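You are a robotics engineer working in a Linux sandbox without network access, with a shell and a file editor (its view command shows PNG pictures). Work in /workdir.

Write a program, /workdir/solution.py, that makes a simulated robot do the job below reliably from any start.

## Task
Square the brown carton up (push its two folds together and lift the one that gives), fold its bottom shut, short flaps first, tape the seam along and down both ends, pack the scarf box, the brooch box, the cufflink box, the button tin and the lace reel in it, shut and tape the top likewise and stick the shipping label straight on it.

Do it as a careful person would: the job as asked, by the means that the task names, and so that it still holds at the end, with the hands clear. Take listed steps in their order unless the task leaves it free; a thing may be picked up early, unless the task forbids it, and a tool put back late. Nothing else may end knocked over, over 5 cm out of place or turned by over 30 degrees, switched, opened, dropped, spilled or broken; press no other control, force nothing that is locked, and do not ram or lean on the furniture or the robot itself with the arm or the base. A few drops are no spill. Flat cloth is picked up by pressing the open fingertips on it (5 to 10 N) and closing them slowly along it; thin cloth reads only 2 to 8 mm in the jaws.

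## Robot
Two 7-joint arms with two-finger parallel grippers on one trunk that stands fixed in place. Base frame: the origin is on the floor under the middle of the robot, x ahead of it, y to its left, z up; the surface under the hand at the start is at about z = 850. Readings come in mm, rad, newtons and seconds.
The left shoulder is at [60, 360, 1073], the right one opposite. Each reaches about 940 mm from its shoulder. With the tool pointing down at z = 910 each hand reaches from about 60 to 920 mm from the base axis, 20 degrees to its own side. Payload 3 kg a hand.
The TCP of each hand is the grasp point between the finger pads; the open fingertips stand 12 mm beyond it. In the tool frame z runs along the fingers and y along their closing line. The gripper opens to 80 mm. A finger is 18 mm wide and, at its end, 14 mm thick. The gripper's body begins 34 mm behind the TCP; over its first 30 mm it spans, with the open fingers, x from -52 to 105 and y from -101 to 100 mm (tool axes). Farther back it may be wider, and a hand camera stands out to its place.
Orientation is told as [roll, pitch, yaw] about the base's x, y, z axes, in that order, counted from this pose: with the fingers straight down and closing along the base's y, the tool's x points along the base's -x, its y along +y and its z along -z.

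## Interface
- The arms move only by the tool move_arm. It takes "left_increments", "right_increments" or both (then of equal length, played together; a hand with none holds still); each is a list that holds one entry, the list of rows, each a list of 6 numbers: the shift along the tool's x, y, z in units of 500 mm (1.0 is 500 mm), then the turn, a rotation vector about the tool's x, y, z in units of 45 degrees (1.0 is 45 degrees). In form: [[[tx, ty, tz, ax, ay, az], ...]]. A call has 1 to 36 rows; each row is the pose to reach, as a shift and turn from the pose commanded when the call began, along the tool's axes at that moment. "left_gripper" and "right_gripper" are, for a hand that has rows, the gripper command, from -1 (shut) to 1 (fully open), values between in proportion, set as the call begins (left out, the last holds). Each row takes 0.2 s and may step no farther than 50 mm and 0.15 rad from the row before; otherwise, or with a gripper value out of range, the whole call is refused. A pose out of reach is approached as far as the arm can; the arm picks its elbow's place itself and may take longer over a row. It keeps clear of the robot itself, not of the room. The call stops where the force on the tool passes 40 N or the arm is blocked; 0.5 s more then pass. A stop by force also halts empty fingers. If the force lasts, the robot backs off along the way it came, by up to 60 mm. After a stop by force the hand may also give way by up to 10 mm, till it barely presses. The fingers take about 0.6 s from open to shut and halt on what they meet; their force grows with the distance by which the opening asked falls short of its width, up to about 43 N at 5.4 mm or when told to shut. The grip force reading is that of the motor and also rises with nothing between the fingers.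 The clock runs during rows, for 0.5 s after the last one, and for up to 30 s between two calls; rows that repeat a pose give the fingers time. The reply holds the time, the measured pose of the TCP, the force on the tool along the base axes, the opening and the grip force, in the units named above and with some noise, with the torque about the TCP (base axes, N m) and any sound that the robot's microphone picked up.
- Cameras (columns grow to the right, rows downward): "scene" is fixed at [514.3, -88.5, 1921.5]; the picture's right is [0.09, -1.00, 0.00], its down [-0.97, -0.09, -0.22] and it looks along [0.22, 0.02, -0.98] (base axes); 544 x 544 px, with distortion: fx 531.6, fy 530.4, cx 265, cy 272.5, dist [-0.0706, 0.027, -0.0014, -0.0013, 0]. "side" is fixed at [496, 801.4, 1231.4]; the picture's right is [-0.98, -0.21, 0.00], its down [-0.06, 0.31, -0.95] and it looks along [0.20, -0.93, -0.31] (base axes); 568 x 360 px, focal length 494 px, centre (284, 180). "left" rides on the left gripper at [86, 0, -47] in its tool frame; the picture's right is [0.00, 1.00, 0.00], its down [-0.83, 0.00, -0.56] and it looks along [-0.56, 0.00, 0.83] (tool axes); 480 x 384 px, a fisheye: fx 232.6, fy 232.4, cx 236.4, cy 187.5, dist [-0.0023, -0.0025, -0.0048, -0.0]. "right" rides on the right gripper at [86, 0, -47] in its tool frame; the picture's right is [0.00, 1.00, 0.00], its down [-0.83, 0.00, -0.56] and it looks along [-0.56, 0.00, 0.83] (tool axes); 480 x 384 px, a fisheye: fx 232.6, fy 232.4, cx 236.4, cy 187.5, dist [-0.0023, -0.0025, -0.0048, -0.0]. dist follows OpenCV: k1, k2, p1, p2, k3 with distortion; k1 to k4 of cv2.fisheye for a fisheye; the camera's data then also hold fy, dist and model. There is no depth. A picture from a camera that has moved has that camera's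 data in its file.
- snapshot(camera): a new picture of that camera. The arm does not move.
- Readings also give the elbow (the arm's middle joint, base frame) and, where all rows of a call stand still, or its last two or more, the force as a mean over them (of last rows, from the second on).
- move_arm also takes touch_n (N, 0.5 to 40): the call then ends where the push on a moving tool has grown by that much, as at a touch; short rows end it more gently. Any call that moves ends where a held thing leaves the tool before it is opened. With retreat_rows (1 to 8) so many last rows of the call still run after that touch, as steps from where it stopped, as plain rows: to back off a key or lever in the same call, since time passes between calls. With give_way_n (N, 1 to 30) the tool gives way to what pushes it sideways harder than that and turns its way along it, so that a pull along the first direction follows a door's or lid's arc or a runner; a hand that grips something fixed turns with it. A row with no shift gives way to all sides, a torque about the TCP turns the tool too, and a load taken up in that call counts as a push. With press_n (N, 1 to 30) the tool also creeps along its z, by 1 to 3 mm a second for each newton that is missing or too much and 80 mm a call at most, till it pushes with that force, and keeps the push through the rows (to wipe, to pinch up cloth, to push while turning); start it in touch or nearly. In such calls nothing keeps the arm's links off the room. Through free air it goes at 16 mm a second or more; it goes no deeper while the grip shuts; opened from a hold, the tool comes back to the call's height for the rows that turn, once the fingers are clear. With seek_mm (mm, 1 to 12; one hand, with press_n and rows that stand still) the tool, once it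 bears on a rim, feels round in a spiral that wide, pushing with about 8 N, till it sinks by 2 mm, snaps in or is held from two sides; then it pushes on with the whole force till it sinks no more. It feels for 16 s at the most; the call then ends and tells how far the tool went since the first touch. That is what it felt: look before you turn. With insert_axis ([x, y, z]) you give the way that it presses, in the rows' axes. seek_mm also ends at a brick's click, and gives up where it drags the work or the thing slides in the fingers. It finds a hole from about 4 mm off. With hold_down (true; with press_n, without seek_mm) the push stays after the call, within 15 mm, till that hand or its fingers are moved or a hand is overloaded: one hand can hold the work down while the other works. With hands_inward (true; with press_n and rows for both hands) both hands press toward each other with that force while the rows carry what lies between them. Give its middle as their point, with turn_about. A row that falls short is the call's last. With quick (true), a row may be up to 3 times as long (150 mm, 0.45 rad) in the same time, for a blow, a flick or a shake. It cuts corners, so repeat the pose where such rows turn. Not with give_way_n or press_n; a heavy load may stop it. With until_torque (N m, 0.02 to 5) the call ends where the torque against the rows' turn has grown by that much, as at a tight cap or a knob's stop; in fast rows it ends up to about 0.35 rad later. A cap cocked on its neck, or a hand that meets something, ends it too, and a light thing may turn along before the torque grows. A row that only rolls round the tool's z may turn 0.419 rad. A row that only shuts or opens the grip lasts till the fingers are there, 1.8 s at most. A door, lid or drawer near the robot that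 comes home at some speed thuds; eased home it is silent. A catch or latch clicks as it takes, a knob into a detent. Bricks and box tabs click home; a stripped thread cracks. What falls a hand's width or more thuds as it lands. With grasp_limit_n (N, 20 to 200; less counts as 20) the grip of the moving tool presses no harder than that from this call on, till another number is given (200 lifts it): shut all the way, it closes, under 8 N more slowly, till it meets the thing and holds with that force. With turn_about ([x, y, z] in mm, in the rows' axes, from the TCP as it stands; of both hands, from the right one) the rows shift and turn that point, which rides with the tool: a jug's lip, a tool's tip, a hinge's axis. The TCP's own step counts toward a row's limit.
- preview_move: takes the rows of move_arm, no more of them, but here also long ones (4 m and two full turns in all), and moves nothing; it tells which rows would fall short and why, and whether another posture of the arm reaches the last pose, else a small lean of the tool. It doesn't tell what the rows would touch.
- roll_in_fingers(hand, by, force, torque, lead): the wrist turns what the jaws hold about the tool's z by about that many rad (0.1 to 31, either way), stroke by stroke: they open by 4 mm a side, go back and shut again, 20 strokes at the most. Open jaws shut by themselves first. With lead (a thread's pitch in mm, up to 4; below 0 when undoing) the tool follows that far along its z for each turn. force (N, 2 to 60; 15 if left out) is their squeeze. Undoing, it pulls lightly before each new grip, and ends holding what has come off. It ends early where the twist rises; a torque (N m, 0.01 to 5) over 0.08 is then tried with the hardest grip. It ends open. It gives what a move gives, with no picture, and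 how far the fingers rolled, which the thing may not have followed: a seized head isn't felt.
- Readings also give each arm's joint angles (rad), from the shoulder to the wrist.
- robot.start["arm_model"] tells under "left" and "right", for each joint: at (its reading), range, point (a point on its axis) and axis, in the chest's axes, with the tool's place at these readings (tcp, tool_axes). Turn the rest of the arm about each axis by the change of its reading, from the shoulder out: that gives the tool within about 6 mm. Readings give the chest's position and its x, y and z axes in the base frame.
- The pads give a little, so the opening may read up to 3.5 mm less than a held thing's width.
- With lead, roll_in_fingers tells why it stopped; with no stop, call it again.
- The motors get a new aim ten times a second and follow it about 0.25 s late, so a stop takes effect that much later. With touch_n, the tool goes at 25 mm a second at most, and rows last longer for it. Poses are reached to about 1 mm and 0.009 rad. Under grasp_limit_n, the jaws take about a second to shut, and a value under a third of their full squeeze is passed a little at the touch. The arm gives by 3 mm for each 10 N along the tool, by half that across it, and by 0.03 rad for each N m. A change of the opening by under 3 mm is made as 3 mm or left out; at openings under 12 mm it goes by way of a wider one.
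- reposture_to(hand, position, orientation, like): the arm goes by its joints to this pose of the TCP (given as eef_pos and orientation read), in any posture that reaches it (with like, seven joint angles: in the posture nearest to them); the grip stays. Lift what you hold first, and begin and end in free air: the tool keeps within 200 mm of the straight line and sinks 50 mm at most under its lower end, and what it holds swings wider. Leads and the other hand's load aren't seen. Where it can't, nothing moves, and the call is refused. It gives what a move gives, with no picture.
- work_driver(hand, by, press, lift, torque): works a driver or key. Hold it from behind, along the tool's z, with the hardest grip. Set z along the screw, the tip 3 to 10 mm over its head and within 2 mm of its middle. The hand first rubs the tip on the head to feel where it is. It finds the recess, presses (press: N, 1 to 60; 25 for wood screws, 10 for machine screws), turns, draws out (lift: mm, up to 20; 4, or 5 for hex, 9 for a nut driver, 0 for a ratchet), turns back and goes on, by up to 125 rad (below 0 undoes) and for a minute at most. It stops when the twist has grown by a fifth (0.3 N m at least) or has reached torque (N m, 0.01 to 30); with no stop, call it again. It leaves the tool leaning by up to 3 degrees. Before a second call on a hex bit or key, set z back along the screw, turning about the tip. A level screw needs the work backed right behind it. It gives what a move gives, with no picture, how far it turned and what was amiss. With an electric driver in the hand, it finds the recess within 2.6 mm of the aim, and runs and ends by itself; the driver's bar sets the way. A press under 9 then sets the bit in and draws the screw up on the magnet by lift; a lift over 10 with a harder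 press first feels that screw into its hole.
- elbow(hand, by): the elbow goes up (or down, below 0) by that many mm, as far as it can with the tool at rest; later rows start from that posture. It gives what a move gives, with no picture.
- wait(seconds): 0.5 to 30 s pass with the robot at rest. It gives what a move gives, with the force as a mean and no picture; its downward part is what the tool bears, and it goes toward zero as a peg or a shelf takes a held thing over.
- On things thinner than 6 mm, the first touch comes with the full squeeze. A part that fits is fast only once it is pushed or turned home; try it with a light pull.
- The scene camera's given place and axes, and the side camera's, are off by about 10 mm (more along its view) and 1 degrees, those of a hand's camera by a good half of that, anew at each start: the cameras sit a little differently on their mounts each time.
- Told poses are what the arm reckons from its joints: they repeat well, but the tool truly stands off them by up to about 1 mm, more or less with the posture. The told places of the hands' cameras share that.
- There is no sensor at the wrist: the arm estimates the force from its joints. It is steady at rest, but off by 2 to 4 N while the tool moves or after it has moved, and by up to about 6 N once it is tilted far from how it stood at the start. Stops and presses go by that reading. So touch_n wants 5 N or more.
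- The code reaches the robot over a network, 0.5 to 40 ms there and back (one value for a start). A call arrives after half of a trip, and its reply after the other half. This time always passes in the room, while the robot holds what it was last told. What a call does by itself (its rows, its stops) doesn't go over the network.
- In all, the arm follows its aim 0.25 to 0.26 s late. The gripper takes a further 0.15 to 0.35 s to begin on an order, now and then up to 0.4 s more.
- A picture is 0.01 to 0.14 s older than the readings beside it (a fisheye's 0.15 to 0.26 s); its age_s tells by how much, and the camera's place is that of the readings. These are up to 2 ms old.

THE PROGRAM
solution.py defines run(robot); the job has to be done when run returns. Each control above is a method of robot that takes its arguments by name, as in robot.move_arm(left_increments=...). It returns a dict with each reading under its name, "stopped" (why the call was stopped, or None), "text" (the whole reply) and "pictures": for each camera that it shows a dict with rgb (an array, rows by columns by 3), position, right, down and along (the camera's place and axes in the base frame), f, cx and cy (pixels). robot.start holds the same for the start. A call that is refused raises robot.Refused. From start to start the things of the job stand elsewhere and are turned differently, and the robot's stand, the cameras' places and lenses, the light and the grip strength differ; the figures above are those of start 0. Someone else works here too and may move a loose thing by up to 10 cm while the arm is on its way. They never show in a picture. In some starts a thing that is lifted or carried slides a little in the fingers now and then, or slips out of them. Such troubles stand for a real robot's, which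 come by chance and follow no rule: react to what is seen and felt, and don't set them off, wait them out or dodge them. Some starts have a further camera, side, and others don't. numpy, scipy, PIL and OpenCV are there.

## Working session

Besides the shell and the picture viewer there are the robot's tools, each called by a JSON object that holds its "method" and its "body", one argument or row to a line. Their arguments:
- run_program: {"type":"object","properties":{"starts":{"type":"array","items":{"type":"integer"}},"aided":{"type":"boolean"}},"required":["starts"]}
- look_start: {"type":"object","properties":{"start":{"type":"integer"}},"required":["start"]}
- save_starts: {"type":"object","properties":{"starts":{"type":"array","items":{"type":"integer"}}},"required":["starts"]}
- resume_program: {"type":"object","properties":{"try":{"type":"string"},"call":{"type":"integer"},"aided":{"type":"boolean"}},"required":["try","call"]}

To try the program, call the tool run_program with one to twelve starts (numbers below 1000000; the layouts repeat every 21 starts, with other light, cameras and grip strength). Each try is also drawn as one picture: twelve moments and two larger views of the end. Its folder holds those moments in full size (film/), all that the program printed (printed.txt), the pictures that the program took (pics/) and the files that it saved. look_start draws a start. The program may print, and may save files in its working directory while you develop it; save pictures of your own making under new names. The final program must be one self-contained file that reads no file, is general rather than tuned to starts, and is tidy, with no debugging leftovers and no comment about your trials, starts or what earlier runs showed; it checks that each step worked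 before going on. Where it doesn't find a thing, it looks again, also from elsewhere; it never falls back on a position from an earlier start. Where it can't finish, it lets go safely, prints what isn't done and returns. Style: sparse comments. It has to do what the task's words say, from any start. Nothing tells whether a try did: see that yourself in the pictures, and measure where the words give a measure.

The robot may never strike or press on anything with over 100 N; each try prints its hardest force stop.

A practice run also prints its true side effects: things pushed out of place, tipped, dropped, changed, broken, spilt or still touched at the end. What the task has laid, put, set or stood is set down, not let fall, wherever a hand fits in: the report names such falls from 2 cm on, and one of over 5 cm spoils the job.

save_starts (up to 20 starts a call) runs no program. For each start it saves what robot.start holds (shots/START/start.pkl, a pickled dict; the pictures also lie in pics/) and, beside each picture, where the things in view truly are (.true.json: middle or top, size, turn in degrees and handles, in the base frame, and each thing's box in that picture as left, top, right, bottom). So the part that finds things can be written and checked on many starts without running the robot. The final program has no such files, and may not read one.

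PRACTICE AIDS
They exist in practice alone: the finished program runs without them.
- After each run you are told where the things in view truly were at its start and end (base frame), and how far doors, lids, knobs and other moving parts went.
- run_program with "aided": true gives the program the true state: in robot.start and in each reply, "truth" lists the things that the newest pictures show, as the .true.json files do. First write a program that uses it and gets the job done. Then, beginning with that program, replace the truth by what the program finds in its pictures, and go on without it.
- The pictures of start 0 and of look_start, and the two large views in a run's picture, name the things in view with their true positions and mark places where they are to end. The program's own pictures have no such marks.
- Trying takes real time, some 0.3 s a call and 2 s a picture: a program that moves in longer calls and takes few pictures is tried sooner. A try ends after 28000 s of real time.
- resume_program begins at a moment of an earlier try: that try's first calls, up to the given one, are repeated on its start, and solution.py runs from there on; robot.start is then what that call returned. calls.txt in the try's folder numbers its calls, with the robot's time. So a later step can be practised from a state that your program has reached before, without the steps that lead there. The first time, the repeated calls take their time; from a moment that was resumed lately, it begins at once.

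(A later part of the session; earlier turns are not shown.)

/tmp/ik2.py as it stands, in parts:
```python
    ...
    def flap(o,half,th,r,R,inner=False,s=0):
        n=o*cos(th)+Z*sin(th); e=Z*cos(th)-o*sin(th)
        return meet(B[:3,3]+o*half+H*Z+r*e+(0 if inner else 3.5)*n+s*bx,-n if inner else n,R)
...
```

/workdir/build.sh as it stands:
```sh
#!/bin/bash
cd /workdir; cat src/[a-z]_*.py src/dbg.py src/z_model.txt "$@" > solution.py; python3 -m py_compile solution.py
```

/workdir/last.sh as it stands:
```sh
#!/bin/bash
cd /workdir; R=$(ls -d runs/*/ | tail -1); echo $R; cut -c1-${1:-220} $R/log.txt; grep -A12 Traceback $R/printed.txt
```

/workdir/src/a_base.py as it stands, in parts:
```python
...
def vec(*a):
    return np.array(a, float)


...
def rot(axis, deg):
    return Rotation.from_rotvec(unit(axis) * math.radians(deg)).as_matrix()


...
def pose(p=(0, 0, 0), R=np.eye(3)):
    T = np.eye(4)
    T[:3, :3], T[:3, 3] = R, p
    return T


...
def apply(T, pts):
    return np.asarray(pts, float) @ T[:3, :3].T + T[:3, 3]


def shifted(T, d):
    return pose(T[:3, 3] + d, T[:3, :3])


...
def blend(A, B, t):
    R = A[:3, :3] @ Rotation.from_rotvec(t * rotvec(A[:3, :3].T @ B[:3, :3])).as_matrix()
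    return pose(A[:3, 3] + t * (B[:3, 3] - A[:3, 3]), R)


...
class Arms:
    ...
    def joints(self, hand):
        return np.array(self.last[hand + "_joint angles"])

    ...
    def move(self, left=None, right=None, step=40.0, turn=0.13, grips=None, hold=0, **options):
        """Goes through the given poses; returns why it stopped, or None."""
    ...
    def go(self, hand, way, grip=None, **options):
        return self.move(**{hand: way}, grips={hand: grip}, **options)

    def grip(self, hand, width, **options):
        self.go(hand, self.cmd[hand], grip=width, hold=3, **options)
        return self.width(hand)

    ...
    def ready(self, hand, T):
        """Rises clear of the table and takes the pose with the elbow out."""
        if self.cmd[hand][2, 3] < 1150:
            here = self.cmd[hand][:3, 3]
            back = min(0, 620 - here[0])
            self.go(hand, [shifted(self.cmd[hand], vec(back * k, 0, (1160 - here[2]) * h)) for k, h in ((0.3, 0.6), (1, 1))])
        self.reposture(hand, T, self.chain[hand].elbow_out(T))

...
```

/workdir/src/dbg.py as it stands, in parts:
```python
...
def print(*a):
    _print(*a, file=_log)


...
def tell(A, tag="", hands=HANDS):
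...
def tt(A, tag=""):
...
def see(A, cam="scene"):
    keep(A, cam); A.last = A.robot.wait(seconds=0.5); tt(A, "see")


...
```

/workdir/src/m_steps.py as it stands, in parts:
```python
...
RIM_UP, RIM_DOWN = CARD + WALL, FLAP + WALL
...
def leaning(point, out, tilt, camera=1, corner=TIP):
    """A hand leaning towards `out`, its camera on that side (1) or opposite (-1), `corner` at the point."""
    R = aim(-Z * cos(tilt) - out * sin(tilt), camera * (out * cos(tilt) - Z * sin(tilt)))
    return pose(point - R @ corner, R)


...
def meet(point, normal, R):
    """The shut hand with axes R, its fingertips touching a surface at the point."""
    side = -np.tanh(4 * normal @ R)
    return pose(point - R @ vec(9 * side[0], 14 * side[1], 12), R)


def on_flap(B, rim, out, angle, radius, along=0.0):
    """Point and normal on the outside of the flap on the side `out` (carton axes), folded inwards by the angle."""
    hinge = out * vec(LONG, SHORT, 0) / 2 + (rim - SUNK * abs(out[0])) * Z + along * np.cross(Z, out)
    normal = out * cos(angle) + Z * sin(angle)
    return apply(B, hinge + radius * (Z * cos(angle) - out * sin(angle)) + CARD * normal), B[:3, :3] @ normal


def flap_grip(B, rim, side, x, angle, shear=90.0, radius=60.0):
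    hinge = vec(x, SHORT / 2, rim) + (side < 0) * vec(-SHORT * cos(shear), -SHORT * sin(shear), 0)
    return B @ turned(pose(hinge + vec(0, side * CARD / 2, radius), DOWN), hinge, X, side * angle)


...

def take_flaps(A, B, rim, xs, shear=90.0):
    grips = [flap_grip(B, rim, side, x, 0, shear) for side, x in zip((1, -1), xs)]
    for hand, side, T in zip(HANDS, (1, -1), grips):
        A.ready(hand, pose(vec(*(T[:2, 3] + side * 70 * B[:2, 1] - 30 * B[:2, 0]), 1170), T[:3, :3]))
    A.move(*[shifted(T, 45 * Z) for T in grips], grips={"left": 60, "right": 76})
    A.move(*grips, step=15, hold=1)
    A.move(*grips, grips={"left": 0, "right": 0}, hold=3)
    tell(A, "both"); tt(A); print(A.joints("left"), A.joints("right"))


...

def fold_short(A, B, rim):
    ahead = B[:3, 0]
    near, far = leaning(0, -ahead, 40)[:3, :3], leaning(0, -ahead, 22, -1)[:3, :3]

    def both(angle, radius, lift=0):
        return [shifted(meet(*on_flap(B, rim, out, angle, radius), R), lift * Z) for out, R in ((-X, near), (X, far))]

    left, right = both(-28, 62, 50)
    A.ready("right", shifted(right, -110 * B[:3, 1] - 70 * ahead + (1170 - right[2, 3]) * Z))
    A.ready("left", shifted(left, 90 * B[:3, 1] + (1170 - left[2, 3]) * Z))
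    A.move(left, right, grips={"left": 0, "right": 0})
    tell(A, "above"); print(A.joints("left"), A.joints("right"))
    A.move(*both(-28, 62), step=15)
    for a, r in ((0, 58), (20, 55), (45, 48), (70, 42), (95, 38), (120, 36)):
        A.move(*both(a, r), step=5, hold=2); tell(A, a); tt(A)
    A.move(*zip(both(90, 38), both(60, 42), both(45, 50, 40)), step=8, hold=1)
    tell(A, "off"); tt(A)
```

{"method": "resume_program", "body": {
  "try": "026_start2",
  "call": 40,
  "aided": true
}}

```text
start 2: the program ran to its end; ended at 164 s after 33 calls; force stops 3, the hardest at 46 N; side effects: pc carton back bottom is still touched; picture: runs/028_start2/film.png
truly, at the start (base frame, mm): brown carton middle [715.0, -15.0, 852.0], turned -95.0 degrees; scarf box middle [686.0, 278.0, 872.0], turned 83.0 degrees; brown carton inside top [671.0, -11.0, 928.0], turned -95.0 degrees; brooch box middle [765.0, 220.0, 871.0], turned 83.0 degrees; cufflink box middle [776.0, 315.0, 873.0], turned 83.0 degrees; button tin middle [847.0, 210.0, 873.0], turned 83.0 degrees; lace reel middle [859.0, 305.0, 873.0], turned 83.0 degrees; shipping label middle [984.0, -318.0, 925.0], turned -89.0 degrees; brown carton back bottom flap middle [615.0, -157.0, 861.0], turned to 0.0 degrees (shut 90.0, open 0.0); brown carton right bottom flap middle [616.0, -192.0, 854.0], turned to -0.0 degrees (shut 90.0, open 0.0); brown carton back wall middle [703.0, -164.0, 861.0], turned to 178.0 degrees (shut 90.0, open 0.0); brown carton right wall middle [701.0, -199.0, 854.0], turned to 2.0 degrees (shut 90.0, open 0.0); brown carton front bottom flap middle [627.0, -8.0, 852.0], turned to 0.0 degrees (shut 90.0, open 0.0); brown carton left bottom flap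 middle [633.0, 27.0, 858.0], turned to 0.0 degrees (shut 90.0, open 0.0); brown carton back top flap middle [792.0, -171.0, 861.0], turned to 0.0 degrees (shut 90.0, open 0.0); brown carton left wall middle [718.0, 20.0, 858.0], turned to 2.0 degrees (shut 90.0, open 0.0)
truly, at the end (base frame, mm): brown carton middle [655.0, -101.0, 983.0], turned -21.0 degrees; scarf box middle [686.0, 278.0, 872.0], turned 83.0 degrees; brooch box middle [765.0, 220.0, 871.0], turned 83.0 degrees; cufflink box middle [776.0, 315.0, 873.0], turned 83.0 degrees; button tin middle [847.0, 210.0, 873.0], turned 83.0 degrees; lace reel middle [859.0, 305.0, 873.0], turned 83.0 degrees; shipping label middle [984.0, -318.0, 925.0], turned -89.0 degrees; brown carton back bottom flap middle [737.0, 66.0, 1050.0], turned to -52.2 degrees (shut 90.0, open 0.0); brown carton left bottom flap middle [619.0, -7.0, 1039.0], turned to 70.9 degrees (shut 90.0, open 0.0); brown carton back wall middle [725.0, 35.0, 977.0], turned to 96.6 degrees (shut 90.0, open 0.0); brown carton left wall middle [586.0, 7.0, 980.0], turned to 83.4 degrees (shut 90.0, open 0.0); brown carton front bottom flap middle [649.0, -118.0, 1066.0], turned to -33.6 degrees (shut 90.0, open 0.0); brown carton right bottom flap middle [796.0, -70.0, 1064.0], turned to -0.0 degrees (shut 90.0, open 0.0); brown carton right wall middle [794.0, -73.0, 979.0], turned to 83.4 degrees (shut 90.0, open 0.0); brown carton back top flap middle [724.0, 32.0, 888.0], turned to 0.1 degrees (shut 90.0, open 0.0); brown carton left top flap middle [584.0, 4.0, 895.0], turned to 0.0 degrees (shut 90.0, open 0.0)
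truly, parts that move: brown carton back bottom flap turns from 90 (shut) to 0 (open) degrees: 0 at the start, -67.8 to 0.1 on the way, -52.2 at the end; brown carton right bottom flap turns from 90 (shut) to 0 (open) degrees: -0 at the start, -0 to -0 on the way, -0 at the end; brown carton back wall turns from 90 (shut) to 0 (open) degrees: 178 at the start, 45 to 178 on the way, 96.6 at the end; brown carton right wall turns from 90 (shut) to 0 (open) degrees: 2 at the start, 2 to 135 on the way, 83.4 at the end; brown carton front bottom flap turns from 90 (shut) to 0 (open) degrees: 0 at the start, -68.5 to 27.1 on the way, -33.6 at the end; brown carton left bottom flap turns from 90 (shut) to 0 (open) degrees: 0 at the start, -0.4 to 128.6 on the way, 70.9 at the end; brown carton back top flap turns from 90 (shut) to 0 (open) degrees: 0 at the start, -2.3 to 3.9 on the way, 0.1 at the end; brown carton left wall turns from 90 (shut) to 0 (open) degrees: 2 at the start, 2 to 135 on the way, 83.4 at the end
```

```bash
cd /workdir && ./last.sh
```

```text
runs/028_start2/
[0] t=100.4 | r [ 631  -98 1086] e1.0/0.01 F[-3.1 -2.9  3.3] w3.4
[0.2, -0.23, 0.18]
       wall=90 b[L0 R-0 F-1 B-55] t[- - - B0] at [698.4 -39.3 976.3] yaw -19.8 v[   0    0 -100]
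      open wall=83 b[L0 R-0 F-14 B-55] t[- - - B-1] at [690.  -37.2 976.7] yaw -19.8 v[   0    0 -100]
      back wall=83 b[L0 R-0 F-14 B-56] t[- - - B-1] at [690.  -37.4 976.5] yaw -19.8 v[   0    0 -100]
[28] t=110.1 | r [ 641  -70 1079] e0.9/0.00 F[-1.1 -4.5  1.6] w3.4
[0.2, -0.17, -0.06]
       wall=84 b[L-0 R-0 F27 B-54] t[- - - B-1] at [690.6 -36.  977.5] yaw -19.9 v[  -1   -2 -100]
      open wall=83 b[L-0 R-0 F4 B-55] t[- - - B-2] at [689.4 -37.6 977.7] yaw -20.0 v[  -1   -2 -100]
      back wall=83 b[L-0 R-0 F4 B-55] t[- - - B-2] at [689.1 -37.9 977.5] yaw -19.8 v[  -1   -2 -100]
[-20] t=119.5 | r [ 624 -115 1080] e2.1/0.01 F[-1.1  2.6 -1.8] w3.2
[-0.16, -0.29, -0.03]
       wall=83 b[L-0 R-0 F-19 B-56] t[- - - B-1] at [689.2 -37.5 976.3] yaw -20.0 v[   0    0 -100]
      open wall=83 b[L-0 R-0 F-4 B-56] t[- - - B-1] at [689.3 -37.5 976.6] yaw -20.0 v[   0    0 -100]
      back wall=83 b[L-0 R-0 F-4 B-56] t[- - - B-1] at [689.3 -37.4 976.8] yaw -19.9 v[   0   -1 -100]
       wall=83 b[L-0 R-0 F-68 B-56] t[- - F1 B-1] at [689.3 -37.5 976.4] yaw -20.1 v[   0    0 -100]
      off wall=83 b[L-0 R-0 F-34 B-55] t[- - - B-1] at [689.2 -37.5 976.9] yaw -20.0 v[   0   -1 -100]
[above] t=137.4 | l [ 742   78 1060] e1.2/0.01 F[ 2.1 -3.1  6.6] w3.4 | r [ 560   27 1154] e0.6/0.00 F[-1.  -0.1 -1. ] w0.0
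[ 0.2  0.2  0.6  1.7 -0.3  1.2  1.2]
[0] t=141.4 | l [ 743   78 1060] e1.2/0.01 F[ 1.6 -2.4  7.9] w3.4 | r [ 587   17 1090] e1.8/0.01 F[-1.9  0.1 -1.3] w0.0
       wall=90 b[L2 R-0 F-34 B-55] t[- - - B-1] at [696.7 -40.8 977.3] yaw -20.0 v[  -1   -1 -100]
[20] t=143.5 | l [ 742   77 1060] e1.6/0.01 F[ 2.6 -4.4  7.7] w3.4 | r [ 605   12 1087] e2.3/0.01 F[-4.   2.8  3. ] w0.0
       wall=104 b[L9 R-0 F-34 B-56] t[L0 - - B-1] at [715.4 -45.6 976.4] yaw -19.9 v[   0    0 -100]
[45] t=145.8 | l [ 742   76 1060] e1.6/0.01 F[ 2.6 -4.6  7.5] w3.4 | r [ 622    6 1074] e3.5/0.01 F[-3.2  3.1  6.6] w0.0
       wall=104 b[L32 R-0 F-34 B-56] t[L0 - - B-1] at [715.4 -45.7 976.4] yaw -20.0 v[   0    0 -100]
[70] t=147.9 | l [ 742   76 1060] e1.7/0.01 F[ 2.2 -4.3  7.9] w3.4 | r [ 633    1 1053] e2.2/0.01 F[-1.7  0.5  5.7] w0.0
       wall=102 b[L63 R-0 F-34 B-56] t[L0 - - B-1] at [713.  -45.7 976.3] yaw -19.9 v[   0    0 -100]
[95] t=149.8 | l [ 744   78 1061] e1.6/0.01 F[ 7.4 -3.3  6.4] w3.4 | r [ 637    2 1046] e12.1/0.01 F[-12.9   2.1  19.5] w0.0
       wall=102 b[L72 R-0 F-34 B-55] t[L0 - - B1] at [714.5 -43.6 976.4] yaw -19.7 v[   0    0 -100]
[120] t=151.4 STOP=row 6 (right hand): the force on the tool passed its limit  | l [ 745   79 1061] e3.2/0.01 F[ 2.3 -3.4  3. ] w3.4 | r [ 638    1 1046] e0.0/0.00 F[-3.2 -1.1  4. ] w0.0
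       wall=101 b[L73 R-0 F-34 B-55] t[L0 - - B1] at [715.9 -42.7 976.5] yaw -19.0 v[   0    0 -100]
[135] t=153.5 STOP=row 8 (right hand): the force on the tool passed its limit  | l [ 746   80 1061] e4.5/0.02 F[ 0.6 -2.8  3.6] w3.4 | r [ 638    0 1046] e0.0/0.00 F[-0.9 -1.2  3.8] w0.0
       wall=99 b[L73 R-0 F-34 B-55] t[L0 - - B1] at [715.7 -41.3 976.5] yaw -18.6 v[   0    0 -100]
[145] t=155.7 STOP=row 9 (right hand): the force on the tool passed its limit  | l [ 746   82 1062] e5.8/0.02 F[ 2.8 -1.7  4. ] w3.4 | r [ 635    1 1044] e0.0/0.00 F[-1.1 -1.1  2.8] w0.2
       wall=87 b[L85 R-0 F-34 B-53] t[L0 - - B1] at [699.9 -35.8 978. ] yaw -18.8 v[   0   -2 -100]
[155] t=158.4 | l [ 744   81 1061] e4.1/0.02 F[-3.5 -2.3  2.1] w3.4 | r [ 624    3 1014] e4.4/0.00 F[ 5.4 -3.  10.7] w0.0
       wall=87 b[L128 R-0 F-36 B-55] t[L0 - - B4] at [690.  -32.9 976.4] yaw -22.5 v[   0    0 -100]
      see wall=87 b[L129 R-0 F-36 B-55] t[L0 - - B4] at [690.  -32.9 976.4] yaw -22.5 v[   0    0 -100]
      off wall=83 b[L71 R-0 F-34 B-52] t[- - - B0] at [689.8 -33.  979.7] yaw -21.0 v[  -2   -4 -100]
      see wall=83 b[L71 R-0 F-34 B-52] t[L0 R-0 F0 B0] at [690.  -33.  979.6] yaw -21.0 v[  -2   -4 -100]
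```

```bash
cd /workdir
python3 - <<'EOF'
import re
s=open('/workdir/src/m_steps.py').read()
i=s.index('def fold_short')
s=s[:i]+'''def fold_short(A, B, rim):
    ahead, side = B[:3, 0], B[:3, 1]
    near, far = leaning(0, -ahead, 40)[:3, :3], leaning(0, -ahead, 22, -1)[:3, :3]

    def both(angle, radius, lift=0):
        return [shifted(meet(*on_flap(B, rim, out, angle, radius), R), lift * Z) for out, R in ((-X, near), (X, far))]

    left, right = both(-22, 64, 45)
    A.ready("right", shifted(right, -110 * side - 70 * ahead + (1170 - right[2, 3]) * Z))
    A.ready("left", shifted(left, 90 * side + (1170 - left[2, 3]) * Z))
    A.move(left, right, grips={"left": 80, "right": 80})
    tell(A, "above"); print(A.joints("left"), A.joints("right"))
    A.move(*both(-22, 64), step=15)
    for a, r in ((0, 64), (10, 63), (20, 62), (32, 60), (45, 58), (70, 52), (95, 46), (118, 42)):
        A.move(*both(a, r), step=4, hold=1); tell(A, a); tt(A)
    A.move(*zip(both(90, 44), both(65, 46), both(55, 50, 55)), step=8)
    tell(A, "off"); tt(A)


def fold_long(A, B, rim):
    ahead, side = B[:3, 0], B[:3, 1]

    def top(x, y, z):
        return apply(B, vec(x, y, rim + z))

    def press(z):
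        return leaning(top(0, 28, z), side, 8)

    def push(angle, radius, lift=0):
        return shifted(meet(*on_flap(B, rim, -Y, angle, radius, 30), leaning(0, -side, 45)[:3, :3]), lift * Z)

    def astride(angle, radius, lift=0):
        point = on_flap(B, rim, Y, angle, radius, 75)[0] - 25 * side + lift * Z
        return leaning(point, -ahead, 42, corner=vec(9, 0, 12))

    away = leaning(top(30, -150, 110), -side, 10)
    A.go("right", [shifted(blend(A.cmd["right"], away, 0.5), 20 * Z), away])
    A.move([shifted(A.cmd["left"], 30 * Z), press(95)], push(-55, 62, 40))
    tell(A, "over"); print(A.joints("left"), A.joints("right"))
    A.move(press(40), push(-55, 62), step=20)
    A.go("left", press(-5), step=5, hold=1); tell(A, "pressed"); tt(A)
    for a, r in ((-30, 64), (0, 64), (25, 62), (50, 58), (75, 52), (92, 48)):
        A.go("right", push(a, r), step=6, hold=1); tell(A, a); tt(A)
    see(A, "side")
    A.go("left", [press(15), press(100)], step=20); tell(A, "out"); tt(A)
    A.go("left", astride(-40, 62, 60), grip=50)
    A.go("left", astride(-40, 62), step=15); tell(A, "astride"); tt(A)
    for a, r in ((-20, 64), (0, 64), (25, 62), (50, 58), (75, 53), (93, 50)):
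        A.go("left", astride(a, r), step=6, hold=1); tell(A, a); tt(A)
    A.go("right", [push(92, 48, 20), shifted(push(92, 48, 110), -100 * side)], step=20); tell(A, "held"); tt(A)
'''
open('/workdir/src/m_steps.py','w').write(s)
EOF
cat > exp/e14.py <<'EOF'


def main(A):
    B, rim = pose(vec(700, -40, 850), rot(Z, -20)), RIM_DOWN
    see(A)
    fold_short(A, B, rim); see(A)
    fold_long(A, B, rim); see(A)
EOF
./build.sh exp/e14.py
```

```text
(no output)
```

{"method": "resume_program", "body": {
  "try": "026_start2",
  "call": 45,
  "aided": true
}}

```text
start 2: the program ran to its end; ended at 127 s after 17 calls; force stops 0; side effects: pc carton left bottom is still touched; pc carton back bottom is still touched; pc carton right bottom is still touched; pc carton front bottom is still touched; picture: runs/029_start2/film.png
truly, at the start (base frame, mm): brown carton middle [715.0, -15.0, 852.0], turned -95.0 degrees; scarf box middle [686.0, 278.0, 872.0], turned 83.0 degrees; brown carton inside top [671.0, -11.0, 928.0], turned -95.0 degrees; brooch box middle [765.0, 220.0, 871.0], turned 83.0 degrees; cufflink box middle [776.0, 315.0, 873.0], turned 83.0 degrees; button tin middle [847.0, 210.0, 873.0], turned 83.0 degrees; lace reel middle [859.0, 305.0, 873.0], turned 83.0 degrees; shipping label middle [984.0, -318.0, 925.0], turned -89.0 degrees; brown carton back bottom flap middle [615.0, -157.0, 861.0], turned to 0.0 degrees (shut 90.0, open 0.0); brown carton right bottom flap middle [616.0, -192.0, 854.0], turned to -0.0 degrees (shut 90.0, open 0.0); brown carton back wall middle [703.0, -164.0, 861.0], turned to 178.0 degrees (shut 90.0, open 0.0); brown carton right wall middle [701.0, -199.0, 854.0], turned to 2.0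 degrees (shut 90.0, open 0.0); brown carton front bottom flap middle [627.0, -8.0, 852.0], turned to 0.0 degrees (shut 90.0, open 0.0); brown carton left bottom flap middle [633.0, 27.0, 858.0], turned to 0.0 degrees (shut 90.0, open 0.0); brown carton back top flap middle [792.0, -171.0, 861.0], turned to 0.0 degrees (shut 90.0, open 0.0); brown carton left wall middle [718.0, 20.0, 858.0], turned to 2.0 degrees (shut 90.0, open 0.0)
truly, at the end (base frame, mm): brown carton middle [712.0, -108.0, 976.0], turned 19.0 degrees; scarf box middle [686.0, 278.0, 872.0], turned 83.0 degrees; brown carton inside top [687.0, -35.0, 1021.0], turned 19.0 degrees; brooch box middle [765.0, 220.0, 871.0], turned 83.0 degrees; cufflink box middle [776.0, 315.0, 873.0], turned 83.0 degrees; button tin middle [847.0, 210.0, 873.0], turned 83.0 degrees; lace reel middle [859.0, 305.0, 873.0], turned 83.0 degrees; shipping label middle [984.0, -318.0, 925.0], turned -89.0 degrees; brown carton left bottom flap middle [633.0, -71.0, 1059.0], turned to 18.2 degrees (shut 90.0, open 0.0); brown carton front bottom flap middle [720.0, -131.0, 1056.0], turned to -40.3 degrees (shut 90.0, open 0.0); brown carton right bottom flap middle [802.0, 9.0, 1046.0], turned to 53.9 degrees (shut 90.0, open 0.0); brown carton left wall middle [621.0, -68.0, 976.0], turned to 58.8 degrees (shut 90.0, open 0.0); brown carton right wall middle [833.0, 3.0, 976.0], turned to 58.8 degrees (shut 90.0, open 0.0); brown carton back bottom flap middle [732.0, 71.0, 1050.0], turned to -52.9 degrees (shut 90.0, open 0.0); brown carton back wall middle [742.0, 42.0, 976.0], turned to 121.2 degrees (shut 90.0, open 0.0); brown carton left top flap middle [621.0, -68.0, 892.0], turned to 0.0 degrees (shut 90.0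, open 0.0)
truly, parts that move: brown carton back bottom flap turns from 90 (shut) to 0 (open) degrees: 0 at the start, -67.8 to 0 on the way, -52.9 at the end; brown carton right bottom flap turns from 90 (shut) to 0 (open) degrees: -0 at the start, -0 to 53.9 on the way, 53.9 at the end; brown carton back wall turns from 90 (shut) to 0 (open) degrees: 178 at the start, 90 to 178 on the way, 121.2 at the end; brown carton right wall turns from 90 (shut) to 0 (open) degrees: 2 at the start, 2 to 90 on the way, 58.8 at the end; brown carton front bottom flap turns from 90 (shut) to 0 (open) degrees: 0 at the start, -68.3 to 0 on the way, -40.3 at the end; brown carton left bottom flap turns from 90 (shut) to 0 (open) degrees: 0 at the start, 0 to 18.2 on the way, 18.2 at the end; brown carton back top flap turns from 90 (shut) to 0 (open) degrees: 0 at the start, 0 to 0.6 on the way, 0.3 at the end; brown carton left wall turns from 90 (shut) to 0 (open) degrees: 2 at the start, 2 to 90 on the way, 58.8 at the end
```

```bash
cd /workdir && ./last.sh
```

```text
runs/029_start2/
      see wall=90 b[L0 R-0 F-34 B-33] t[- - - B0] at [698.6 -39.2 976.3] yaw -20.2 v[   0    0 -100]
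[above] t=112.4 | l [ 557   13 1129] e0.9/0.01 F[ 1.4 -0.3  0.5] w80.0 | r [ 832  -87 1139] e1.1/0.00 F[ 1.2  0.3 -0.6] w80.0
[-0.1 -0.1  0.7  2.3 -0.3  0.3  0.5] [ 0.3  0.9  0.3  0.7 -0.5  1.4 -2.3]
[0] t=115.6 | l [ 579    4 1089] e0.7/0.01 F[-0.4  0.4 -0.6] w80.0 | r [ 810  -80 1101] e0.7/0.00 F[ 0.8 -1.4  0.4] w80.0
       wall=90 b[L2 R2 F-34 B-33] t[L0 - - -] at [698.3 -39.  976.3] yaw -19.9 v[   0    0 -100]
[10] t=116.9 | l [ 589    0 1088] e0.8/0.01 F[-1.4  0.3  1.2] w80.0 | r [ 800  -76 1100] e0.4/0.00 F[ 2.5 -1.5  1. ] w80.0
       wall=81 b[L8 R11 F-34 B-33] t[L0 - - -] at [694.2 -55.3 976.3] yaw -11.1 v[   0    0 -100]
[20] t=118.3 | l [ 599   -4 1086] e1.4/0.01 F[-4.5  0.3  1.8] w80.0 | r [ 790  -73 1096] e0.6/0.00 F[ 3.7 -0.8 -0.2] w80.0
       wall=75 b[L10 R23 F-34 B-36] t[L0 - - -] at [697.4 -67.5 976.3] yaw -5.7 v[   0    0 -100]
[32] t=119.8 | l [ 609   -8 1081] e2.4/0.01 F[-3.8 -0.4  4.4] w80.0 | r [ 780  -69 1090] e0.7/0.01 F[ 3.1 -1.2  2.3] w80.0
       wall=66 b[L7 R37 F-34 B-42] t[L0 - - -] at [711.  -56.8 976.3] yaw 3.1 v[   0    0 -100]
[45] t=121.9 | l [ 621  -12 1076] e3.6/0.00 F[-4.9  0.3  8.3] w80.0 | r [ 771  -66 1082] e1.6/0.01 F[ 2.3 -0.4  3.4] w80.0
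       wall=58 b[L7 R50 F-34 B-47] t[L0 - - -] at [722.4 -51.4 976.3] yaw 8.6 v[   0    0 -100]
[70] t=124.6 STOP=row 6 (left hand): the arm was blocked (hand on something o | l [ 630  -17 1066] e0.0/0.00 F[-2.8 -2.2  1.7] w79.8 | r [ 768  -64 1076] e0.0/0.00 F[2.4 0.  2.2] w80.0
       wall=59 b[L11 R51 F-36 B-43] t[L0 - - -] at [726.7 -32.5 976.3] yaw 19.2 v[   0    0 -100]
FAILED ['main:568', 'fold_short:410', 'move:134'] right hand out of reach, approached as far as the arm can: row 5 (row 5: the arm would meet the other arm; short by 3.0 mm and 0.0 rad)
[fail] t=126.1 | l [ 632  -18 1058] e22.4/0.01 F[-8.7  2.2 12.4] w80.0 | r [ 768  -65 1071] e0.0/0.00 F[ 9.7 -2.2 21.3] w80.0 // right hand out of reach, approached as far as the arm can: row 5 (row 5: the arm would meet
[-0.1  0.3  0.7  2.  -1.   0.3  1. ] [-0.3  1.1  1.4  1.3 -1.4  1.4 -1.8]
      see wall=59 b[L18 R54 F-40 B-53] t[L0 - - -] at [726.8 -32.7 976.3] yaw 19.1 v[   0    0 -100]
```

```bash
cd /workdir
python3 - <<'EOF'
s=open('/workdir/src/m_steps.py').read()
i=s.index('def fold_short');j=s.index('def fold_long')
s=s[:i]+'''def fold_short(A, B, rim):
    R = leaning(0, -B[:3, 0], 22)[:3, :3]
    for out in (X, -X):
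        def push(angle, radius, lift=0):
            return shifted(meet(*on_flap(B, rim, out, angle, radius, 12 * out[0]), R), lift * Z)

        start = push(-24, 64, 65)
        A.go("right", [shifted(A.cmd["right"], (start - A.cmd["right"])[2, 3] * Z), start], grip=80)
        tell(A, "above"); print(A.joints("left"), A.joints("right"))
        A.go("right", push(-24, 64), step=15)
        for a, r in ((0, 64), (20, 62), (45, 58), (70, 52), (95, 46), (118, 42)):
            A.go("right", push(a, r), step=5, hold=1); tell(A, a); tt(A)
        A.go("right", [push(90, 44), push(65, 46), push(55, 50, 30)], step=8)
        tell(A, "off"); tt(A)


'''+s[j:]
s=s.replace('''    A.go("right", [shifted(blend(A.cmd["right"], away, 0.5), 20 * Z), away])
    A.move([shifted(A.cmd["left"], 30 * Z), press(95)], push(-55, 62, 40))
''','''    A.go("right", [shifted(A.cmd["right"], 40 * Z), away])
    release(A, "left", B, rim, 0)
    A.move([shifted(A.cmd["left"], 30 * Z), press(95)], push(-55, 62, 40), grips={"left": 80})
''')
s=s.replace('''def take_flaps''','''def release(A, hand, B, rim, x):
    side = 1 if hand == "left" else -1
    A.go(hand, [flap_grip(B, rim, side, x, a) for a in (-52, -36)], turn=0.08)
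    A.grip(hand, 40)
    A.go(hand, flap_grip(B, rim, side, x, -36, radius=125), step=15)


def take_flaps''')
open('/workdir/src/m_steps.py','w').write(s)
EOF
cat > exp/e14.py <<'EOF'


def main(A):
    B, rim = pose(vec(700, -40, 850), rot(Z, -20)), RIM_DOWN
    release(A, "right", B, rim, -45); tt(A)
    fold_short(A, B, rim); see(A)
    fold_long(A, B, rim); see(A)
EOF
./build.sh exp/e14.py
```

```text
(no output)
```

{"method": "resume_program", "body": {
  "try": "026_start2",
  "call": 40,
  "aided": true
}}

```text
start 2: the program ran to its end; ended at 104 s after 6 calls; force stops 0; side effects: pc carton back bottom is still touched; picture: runs/030_start2/film.png
truly, at the start (base frame, mm): brown carton middle [715.0, -15.0, 852.0], turned -95.0 degrees; scarf box middle [686.0, 278.0, 872.0], turned 83.0 degrees; brown carton inside top [671.0, -11.0, 928.0], turned -95.0 degrees; brooch box middle [765.0, 220.0, 871.0], turned 83.0 degrees; cufflink box middle [776.0, 315.0, 873.0], turned 83.0 degrees; button tin middle [847.0, 210.0, 873.0], turned 83.0 degrees; lace reel middle [859.0, 305.0, 873.0], turned 83.0 degrees; shipping label middle [984.0, -318.0, 925.0], turned -89.0 degrees; brown carton back bottom flap middle [615.0, -157.0, 861.0], turned to 0.0 degrees (shut 90.0, open 0.0); brown carton right bottom flap middle [616.0, -192.0, 854.0], turned to -0.0 degrees (shut 90.0, open 0.0); brown carton back wall middle [703.0, -164.0, 861.0], turned to 178.0 degrees (shut 90.0, open 0.0); brown carton right wall middle [701.0, -199.0, 854.0], turned to 2.0 degrees (shut 90.0, open 0.0); brown carton front bottom flap middle [627.0, -8.0, 852.0], turned to 0.0 degrees (shut 90.0, open 0.0); brown carton left bottom flap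 middle [633.0, 27.0, 858.0], turned to 0.0 degrees (shut 90.0, open 0.0); brown carton back top flap middle [792.0, -171.0, 861.0], turned to 0.0 degrees (shut 90.0, open 0.0); brown carton left wall middle [718.0, 20.0, 858.0], turned to 2.0 degrees (shut 90.0, open 0.0)
truly, at the end (base frame, mm): brown carton middle [657.0, -105.0, 981.0], turned -20.0 degrees; scarf box middle [686.0, 278.0, 872.0], turned 83.0 degrees; brown carton inside top [683.0, -32.0, 1023.0], turned -20.0 degrees; brooch box middle [765.0, 220.0, 871.0], turned 83.0 degrees; cufflink box middle [776.0, 315.0, 873.0], turned 83.0 degrees; button tin middle [847.0, 210.0, 873.0], turned 83.0 degrees; lace reel middle [859.0, 305.0, 873.0], turned 83.0 degrees; shipping label middle [984.0, -318.0, 925.0], turned -89.0 degrees; brown carton back bottom flap middle [738.0, 67.0, 1041.0], turned to -66.5 degrees (shut 90.0, open 0.0); brown carton back wall middle [725.0, 32.0, 976.0], turned to 96.9 degrees (shut 90.0, open 0.0); brown carton right bottom flap middle [797.0, -73.0, 1063.0], turned to -0.0 degrees (shut 90.0, open 0.0); brown carton back top flap middle [725.0, 31.0, 888.0], turned to -1.9 degrees (shut 90.0, open 0.0); brown carton left bottom flap middle [587.0, 4.0, 1063.0], turned to 0.0 degrees (shut 90.0, open 0.0); brown carton right wall middle [796.0, -75.0, 979.0], turned to 83.1 degrees (shut 90.0, open 0.0); brown carton left wall middle [586.0, 1.0, 978.0], turned to 83.1 degrees (shut 90.0, open 0.0); brown carton front bottom flap middle [651.0, -123.0, 1064.0], turned to -33.5 degrees (shut 90.0, open 0.0)
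truly, parts that move: brown carton back bottom flap turns from 90 (shut) to 0 (open) degrees: 0 at the start, -67.9 to 0 on the way, -66.5 at the end; brown carton right bottom flap turns from 90 (shut) to 0 (open) degrees: -0 at the start, -0 to -0 on the way, -0 at the end; brown carton back wall turns from 90 (shut) to 0 (open) degrees: 178 at the start, 90.6 to 178 on the way, 96.9 at the end; brown carton right wall turns from 90 (shut) to 0 (open) degrees: 2 at the start, 2 to 89.4 on the way, 83.1 at the end; brown carton front bottom flap turns from 90 (shut) to 0 (open) degrees: 0 at the start, -68.3 to 0 on the way, -33.5 at the end; brown carton left bottom flap turns from 90 (shut) to 0 (open) degrees: 0 at the start, 0 to 0 on the way, 0 at the end; brown carton back top flap turns from 90 (shut) to 0 (open) degrees: 0 at the start, -1.9 to 0.7 on the way, -1.9 at the end; brown carton left wall turns from 90 (shut) to 0 (open) degrees: 2 at the start, 2 to 89.4 on the way, 83.1 at the end
```

```bash
cd /workdir && ./last.sh
```

```text
runs/030_start2/
       wall=83 b[L0 R-0 F-34 B-67] t[- - - B-2] at [691.4 -36.6 978.2] yaw -19.8 v[  -1   -2 -100]
FAILED ['main:573', 'fold_short:410', 'go:140', 'move:134'] right hand out of reach, approached as far as the arm can: row 8 (row 8: the arm is stretched; short by 11.0 mm and 0.035 rad)
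[fail] t=103.2 | l [ 747   85 1049] e0.7/0.00 F[ 1.3 -1.2  5.3] w3.4 | r [ 828  -80 1157] e0.0/0.00 F[ 0.1 -1.2  0. ] w80.0 // right hand out of reach, approached as far as the arm can: row 8 (row 8: the arm is stretched
[-0.4  1.   0.9  1.2  0.5  1.4 -0.2] [ 0.4  0.9 -0.   0.5 -0.2  1.4  0.8]
      see wall=83 b[L0 R-0 F-34 B-66] t[- - - B-2] at [691.  -36.6 978.5] yaw -19.9 v[  -1   -3 -100]
```

```bash
cd /workdir && sed -i 's/R = leaning(0, -B\[:3, 0\], 22)\[:3, :3\]/R = leaning(0, -B[:3, 0], 30)[:3, :3]/; s/start = push(-24, 64, 65)/start = push(-24, 64, 42)/' src/m_steps.py && ./build.sh exp/e14.py
```

```text
(no output)
```

{"method": "resume_program", "body": {
  "try": "026_start2",
  "call": 40,
  "aided": true
}}

```text
start 2: the program ran to its end; ended at 146 s after 30 calls; force stops 2, the hardest at 44 N; side effects: none; picture: runs/031_start2/film.png
truly, at the start (base frame, mm): brown carton middle [715.0, -15.0, 852.0], turned -95.0 degrees; scarf box middle [686.0, 278.0, 872.0], turned 83.0 degrees; brown carton inside top [671.0, -11.0, 928.0], turned -95.0 degrees; brooch box middle [765.0, 220.0, 871.0], turned 83.0 degrees; cufflink box middle [776.0, 315.0, 873.0], turned 83.0 degrees; button tin middle [847.0, 210.0, 873.0], turned 83.0 degrees; lace reel middle [859.0, 305.0, 873.0], turned 83.0 degrees; shipping label middle [984.0, -318.0, 925.0], turned -89.0 degrees; brown carton back bottom flap middle [615.0, -157.0, 861.0], turned to 0.0 degrees (shut 90.0, open 0.0); brown carton right bottom flap middle [616.0, -192.0, 854.0], turned to -0.0 degrees (shut 90.0, open 0.0); brown carton back wall middle [703.0, -164.0, 861.0], turned to 178.0 degrees (shut 90.0, open 0.0); brown carton right wall middle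 [701.0, -199.0, 854.0], turned to 2.0 degrees (shut 90.0, open 0.0); brown carton front bottom flap middle [627.0, -8.0, 852.0], turned to 0.0 degrees (shut 90.0, open 0.0); brown carton left bottom flap middle [633.0, 27.0, 858.0], turned to 0.0 degrees (shut 90.0, open 0.0); brown carton back top flap middle [792.0, -171.0, 861.0], turned to 0.0 degrees (shut 90.0, open 0.0); brown carton left wall middle [718.0, 20.0, 858.0], turned to 2.0 degrees (shut 90.0, open 0.0)
truly, at the end (base frame, mm): brown carton middle [660.0, -105.0, 976.0], turned -18.0 degrees; scarf box middle [686.0, 278.0, 872.0], turned 83.0 degrees; brown carton inside top [684.0, -32.0, 1021.0], turned -18.0 degrees; brooch box middle [765.0, 220.0, 871.0], turned 83.0 degrees; cufflink box middle [776.0, 315.0, 873.0], turned 83.0 degrees; button tin middle [847.0, 210.0, 873.0], turned 83.0 degrees; lace reel middle [859.0, 305.0, 873.0], turned 83.0 degrees; shipping label middle [984.0, -318.0, 925.0], turned -89.0 degrees; brown carton front bottom flap middle [654.0, -125.0, 1059.0], turned to -33.3 degrees (shut 90.0, open 0.0); brown carton back bottom flap middle [734.0, 55.0, 1058.0], turned to -36.2 degrees (shut 90.0, open 0.0); brown carton right bottom flap middle [777.0, -60.0, 1052.0], turned to 40.4 degrees (shut 90.0, open 0.0); brown carton back wall middle [727.0, 34.0, 976.0], turned to 97.5 degrees (shut 90.0, open 0.0); brown carton left bottom flap middle [616.0, -14.0, 1045.0], turned to 55.4 degrees (shut 90.0, open 0.0); brown carton right wall middle [799.0, -71.0, 976.0], turned to 82.5 degrees (shut 90.0, open 0.0); brown carton front top flap middle [660.0, -105.0, 888.0], turned to -0.2 degrees (shut 90.0, open 0.0); brown carton left wall middle [587.0,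 0.0, 976.0], turned to 82.5 degrees (shut 90.0, open 0.0)
truly, parts that move: brown carton back bottom flap turns from 90 (shut) to 0 (open) degrees: 0 at the start, -67.9 to 0 on the way, -36.2 at the end; brown carton right bottom flap turns from 90 (shut) to 0 (open) degrees: -0 at the start, -0 to 76.9 on the way, 40.4 at the end; brown carton back wall turns from 90 (shut) to 0 (open) degrees: 178 at the start, 83.1 to 178 on the way, 97.5 at the end; brown carton right wall turns from 90 (shut) to 0 (open) degrees: 2 at the start, 2 to 93.5 on the way, 82.5 at the end; brown carton front bottom flap turns from 90 (shut) to 0 (open) degrees: 0 at the start, -68.3 to 0 on the way, -33.3 at the end; brown carton left bottom flap turns from 90 (shut) to 0 (open) degrees: 0 at the start, 0 to 85 on the way, 55.4 at the end; brown carton back top flap turns from 90 (shut) to 0 (open) degrees: 0 at the start, -2 to 6 on the way, 0.1 at the end; brown carton left wall turns from 90 (shut) to 0 (open) degrees: 2 at the start, 2 to 96.9 on the way, 82.5 at the end
```

```bash
cd /workdir && ./last.sh
```

```text
runs/031_start2/
       wall=83 b[L0 R-0 F-34 B-67] t[- - - B-2] at [691.4 -36.6 978.2] yaw -19.8 v[  -1   -2 -100]
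[above] t=103.0 | l [ 747   85 1049] e0.9/0.00 F[ 4.  -2.1  5.8] w3.4 | r [ 836  -76 1134] e2.9/0.00 F[ 0.2 -1.7  0.6] w80.0
[-0.4  1.   0.9  1.2  0.5  1.4 -0.2] [ 0.4  0.8 -0.   0.9 -0.4  1.1  0.9]
[0] t=106.0 | l [ 746   85 1049] e0.6/0.00 F[ 2.1 -1.5  5.1] w3.4 | r [ 812  -67 1099] e2.4/0.00 F[ 1.4 -1.  -0.3] w80.0
       wall=80 b[L0 R4 F-34 B-67] t[- - - B-2] at [686.9 -34.9 978.4] yaw -19.8 v[  -1   -2 -100]
[20] t=107.8 | l [ 744   83 1049] e2.5/0.01 F[-0.6 -2.8  4.8] w3.4 | r [ 793  -60 1095] e2.1/0.01 F[ 4.6 -0.6  1.5] w80.0
       wall=79 b[L0 R19 F-34 B-67] t[- - - B-2] at [683.8 -35.3 977.7] yaw -20.3 v[  -1   -2 -100]
[45] t=109.7 | l [ 745   84 1049] e2.2/0.01 F[ 0.2 -2.2  5.1] w3.4 | r [ 773  -52 1081] e1.7/0.01 F[ 2.9 -0.5  3.3] w80.0
       wall=81 b[L0 R41 F-34 B-67] t[- R-0 - B-1] at [686.3 -36.  977.7] yaw -20.3 v[  -1   -2 -100]
[70] t=111.4 | l [ 745   84 1049] e1.6/0.01 F[-0.9 -0.6  4.8] w3.4 | r [ 764  -50 1058] e0.5/0.01 F[ 1.8 -1.   3.9] w80.0
       wall=72 b[L0 R64 F-34 B-67] t[- R-0 - B-1] at [676.1 -28.5 978.3] yaw -20.3 v[  -1   -2 -100]
[95] t=113.1 | l [ 745   84 1049] e1.7/0.00 F[ 0.  -0.5  4.4] w3.4 | r [ 767  -51 1048] e11.4/0.03 F[ 4.2 -3.2 17.7] w79.8
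       wall=81 b[L0 R77 F-34 B-68] t[- R-0 - B2] at [686.5 -34.  976.4] yaw -20.3 v[   0    0 -100]
[118] t=114.6 STOP=row 5 (right hand): the force on the tool passed its limit  | l [ 746   87 1049] e2.3/0.01 F[ 1.  -0.9  3.6] w3.4 | r [ 769  -49 1049] e0.0/0.00 F[-0.5 -1.4  5.6] w80.0
       wall=79 b[L0 R74 F-34 B-67] t[- R-0 - B1] at [684.6 -30.7 977.6] yaw -20.7 v[  -1   -1 -100]
[off] t=117.1 | l [ 747   87 1049] e2.4/0.01 F[ 1.8 -0.6  5.5] w3.4 | r [ 772  -54 1096] e3.1/0.01 F[-0.1 -1.2 -1.5] w80.0
       wall=78 b[L0 R41 F-34 B-66] t[- - - B-1] at [683.3 -30.8 979.5] yaw -20.4 v[  -1   -3 -100]
[above] t=119.1 | l [ 747   87 1050] e2.7/0.00 F[ 2.9 -1.1  5.3] w3.4 | r [ 561   23 1125] e2.0/0.01 F[ 0.2 -0.8 -0.2] w80.0
[-0.4  1.   0.9  1.2  0.5  1.4 -0.2] [ 0.7  0.1  0.   1.9 -0.6  1.   1.4]
[0] t=122.2 | l [ 747   86 1050] e1.8/0.01 F[ 0.9 -0.9  4.3] w3.2 | r [ 585   14 1089] e3.0/0.01 F[-1.1 -0.8  1. ] w80.0
       wall=89 b[L8 R40 F-33 B-66] t[- - - B-0] at [694.5 -36.5 978.4] yaw -21.3 v[  -1   -2 -100]
[20] t=123.9 | l [ 748   87 1050] e2.7/0.01 F[ 2.2 -1.3  4.1] w3.4 | r [ 604    8 1086] e1.8/0.01 F[-5.   1.   0.5] w80.0
       wall=94 b[L21 R40 F-33 B-66] t[- - - B-1] at [702.1 -39.3 979.4] yaw -20.9 v[  -2   -3 -100]
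[45] t=125.8 | l [ 748   86 1050] e1.8/0.01 F[ 2.3 -2.8  4.1] w3.4 | r [ 625    0 1071] e1.4/0.01 F[-3.3  1.2  3. ] w80.0
       wall=94 b[L47 R40 F-33 B-66] t[L0 - - B-1] at [703.  -40.2 979.3] yaw -20.8 v[  -1   -3 -100]
[70] t=127.7 | l [ 748   86 1050] e2.0/0.01 F[ 4.5 -4.5  3.8] w3.4 | r [ 643   -6 1056] e1.7/0.01 F[-5.7  3.8  3.8] w80.0
       wall=97 b[L71 R40 F-33 B-65] t[L0 - - B-1] at [708.4 -42.1 979.6] yaw -20.1 v[  -1   -4 -100]
[95] t=129.2 | l [ 748   87 1050] e3.3/0.01 F[ 5.1 -3.1  3.6] w3.4 | r [ 645   -6 1047] e10.1/0.01 F[-5.5 -0.1 20.6] w79.6
       wall=96 b[L80 R40 F-33 B-67] t[L0 - - B6] at [709.  -38.7 976.4] yaw -20.0 v[   0    0 -100]
[118] t=130.6 STOP=row 5 (right hand): the force on the tool passed its limit  | l [ 748   88 1050] e4.3/0.01 F[-0.8 -1.5  6. ] w3.4 | r [ 646   -8 1047] e0.0/0.00 F[-1.1 -0.8  2.1] w80.0
       wall=87 b[L85 R40 F-33 B-66] t[L0 - - B2] at [700.1 -35.7 977.5] yaw -18.5 v[  -1   -2 -100]
[off] t=132.9 | l [ 748   88 1050] e4.4/0.01 F[ 1.3 -1.1  4.7] w3.4 | r [ 628   -1 1090] e3.0/0.00 F[-0.8 -0.8 -1.9] w80.0
       wall=83 b[L56 R40 F-33 B-65] t[- - - B-1] at [694.9 -34.5 979.5] yaw -18.7 v[  -1   -3 -100]
      see wall=83 b[L56 R40 F-33 B-65] t[- - - B-1] at [694.9 -34.5 979.5] yaw -18.7 v[  -1   -3 -100]
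FAILED ['main:574', 'fold_long:438', 'move:134'] left hand out of reach, approached as far as the arm can: row 11 (row 11: the arm is stretched; short by 9.0 mm and 0.122 rad)
[fail] t=145.3 | l [ 735   60 1147] e0.0/0.00 F[ 1.5 -0.5  0. ] w80.0 | r [ 678 -184 1098] e3.1/0.01 F[-2.   2.4 -2.1] w80.0 // left hand out of reach, approached as far as the arm can: row 11 (row 11: the arm is stretch
[ 0.1  1.   0.6  0.4 -0.1  1.9 -0.5] [ 0.1  0.1  0.   2.   1.   0.9 -1.7]
      see wall=82 b[L55 R40 F-33 B-36] t[- - F-0 -] at [693.2 -35.6 976.3] yaw -18.4 v[   0    0 -100]
```

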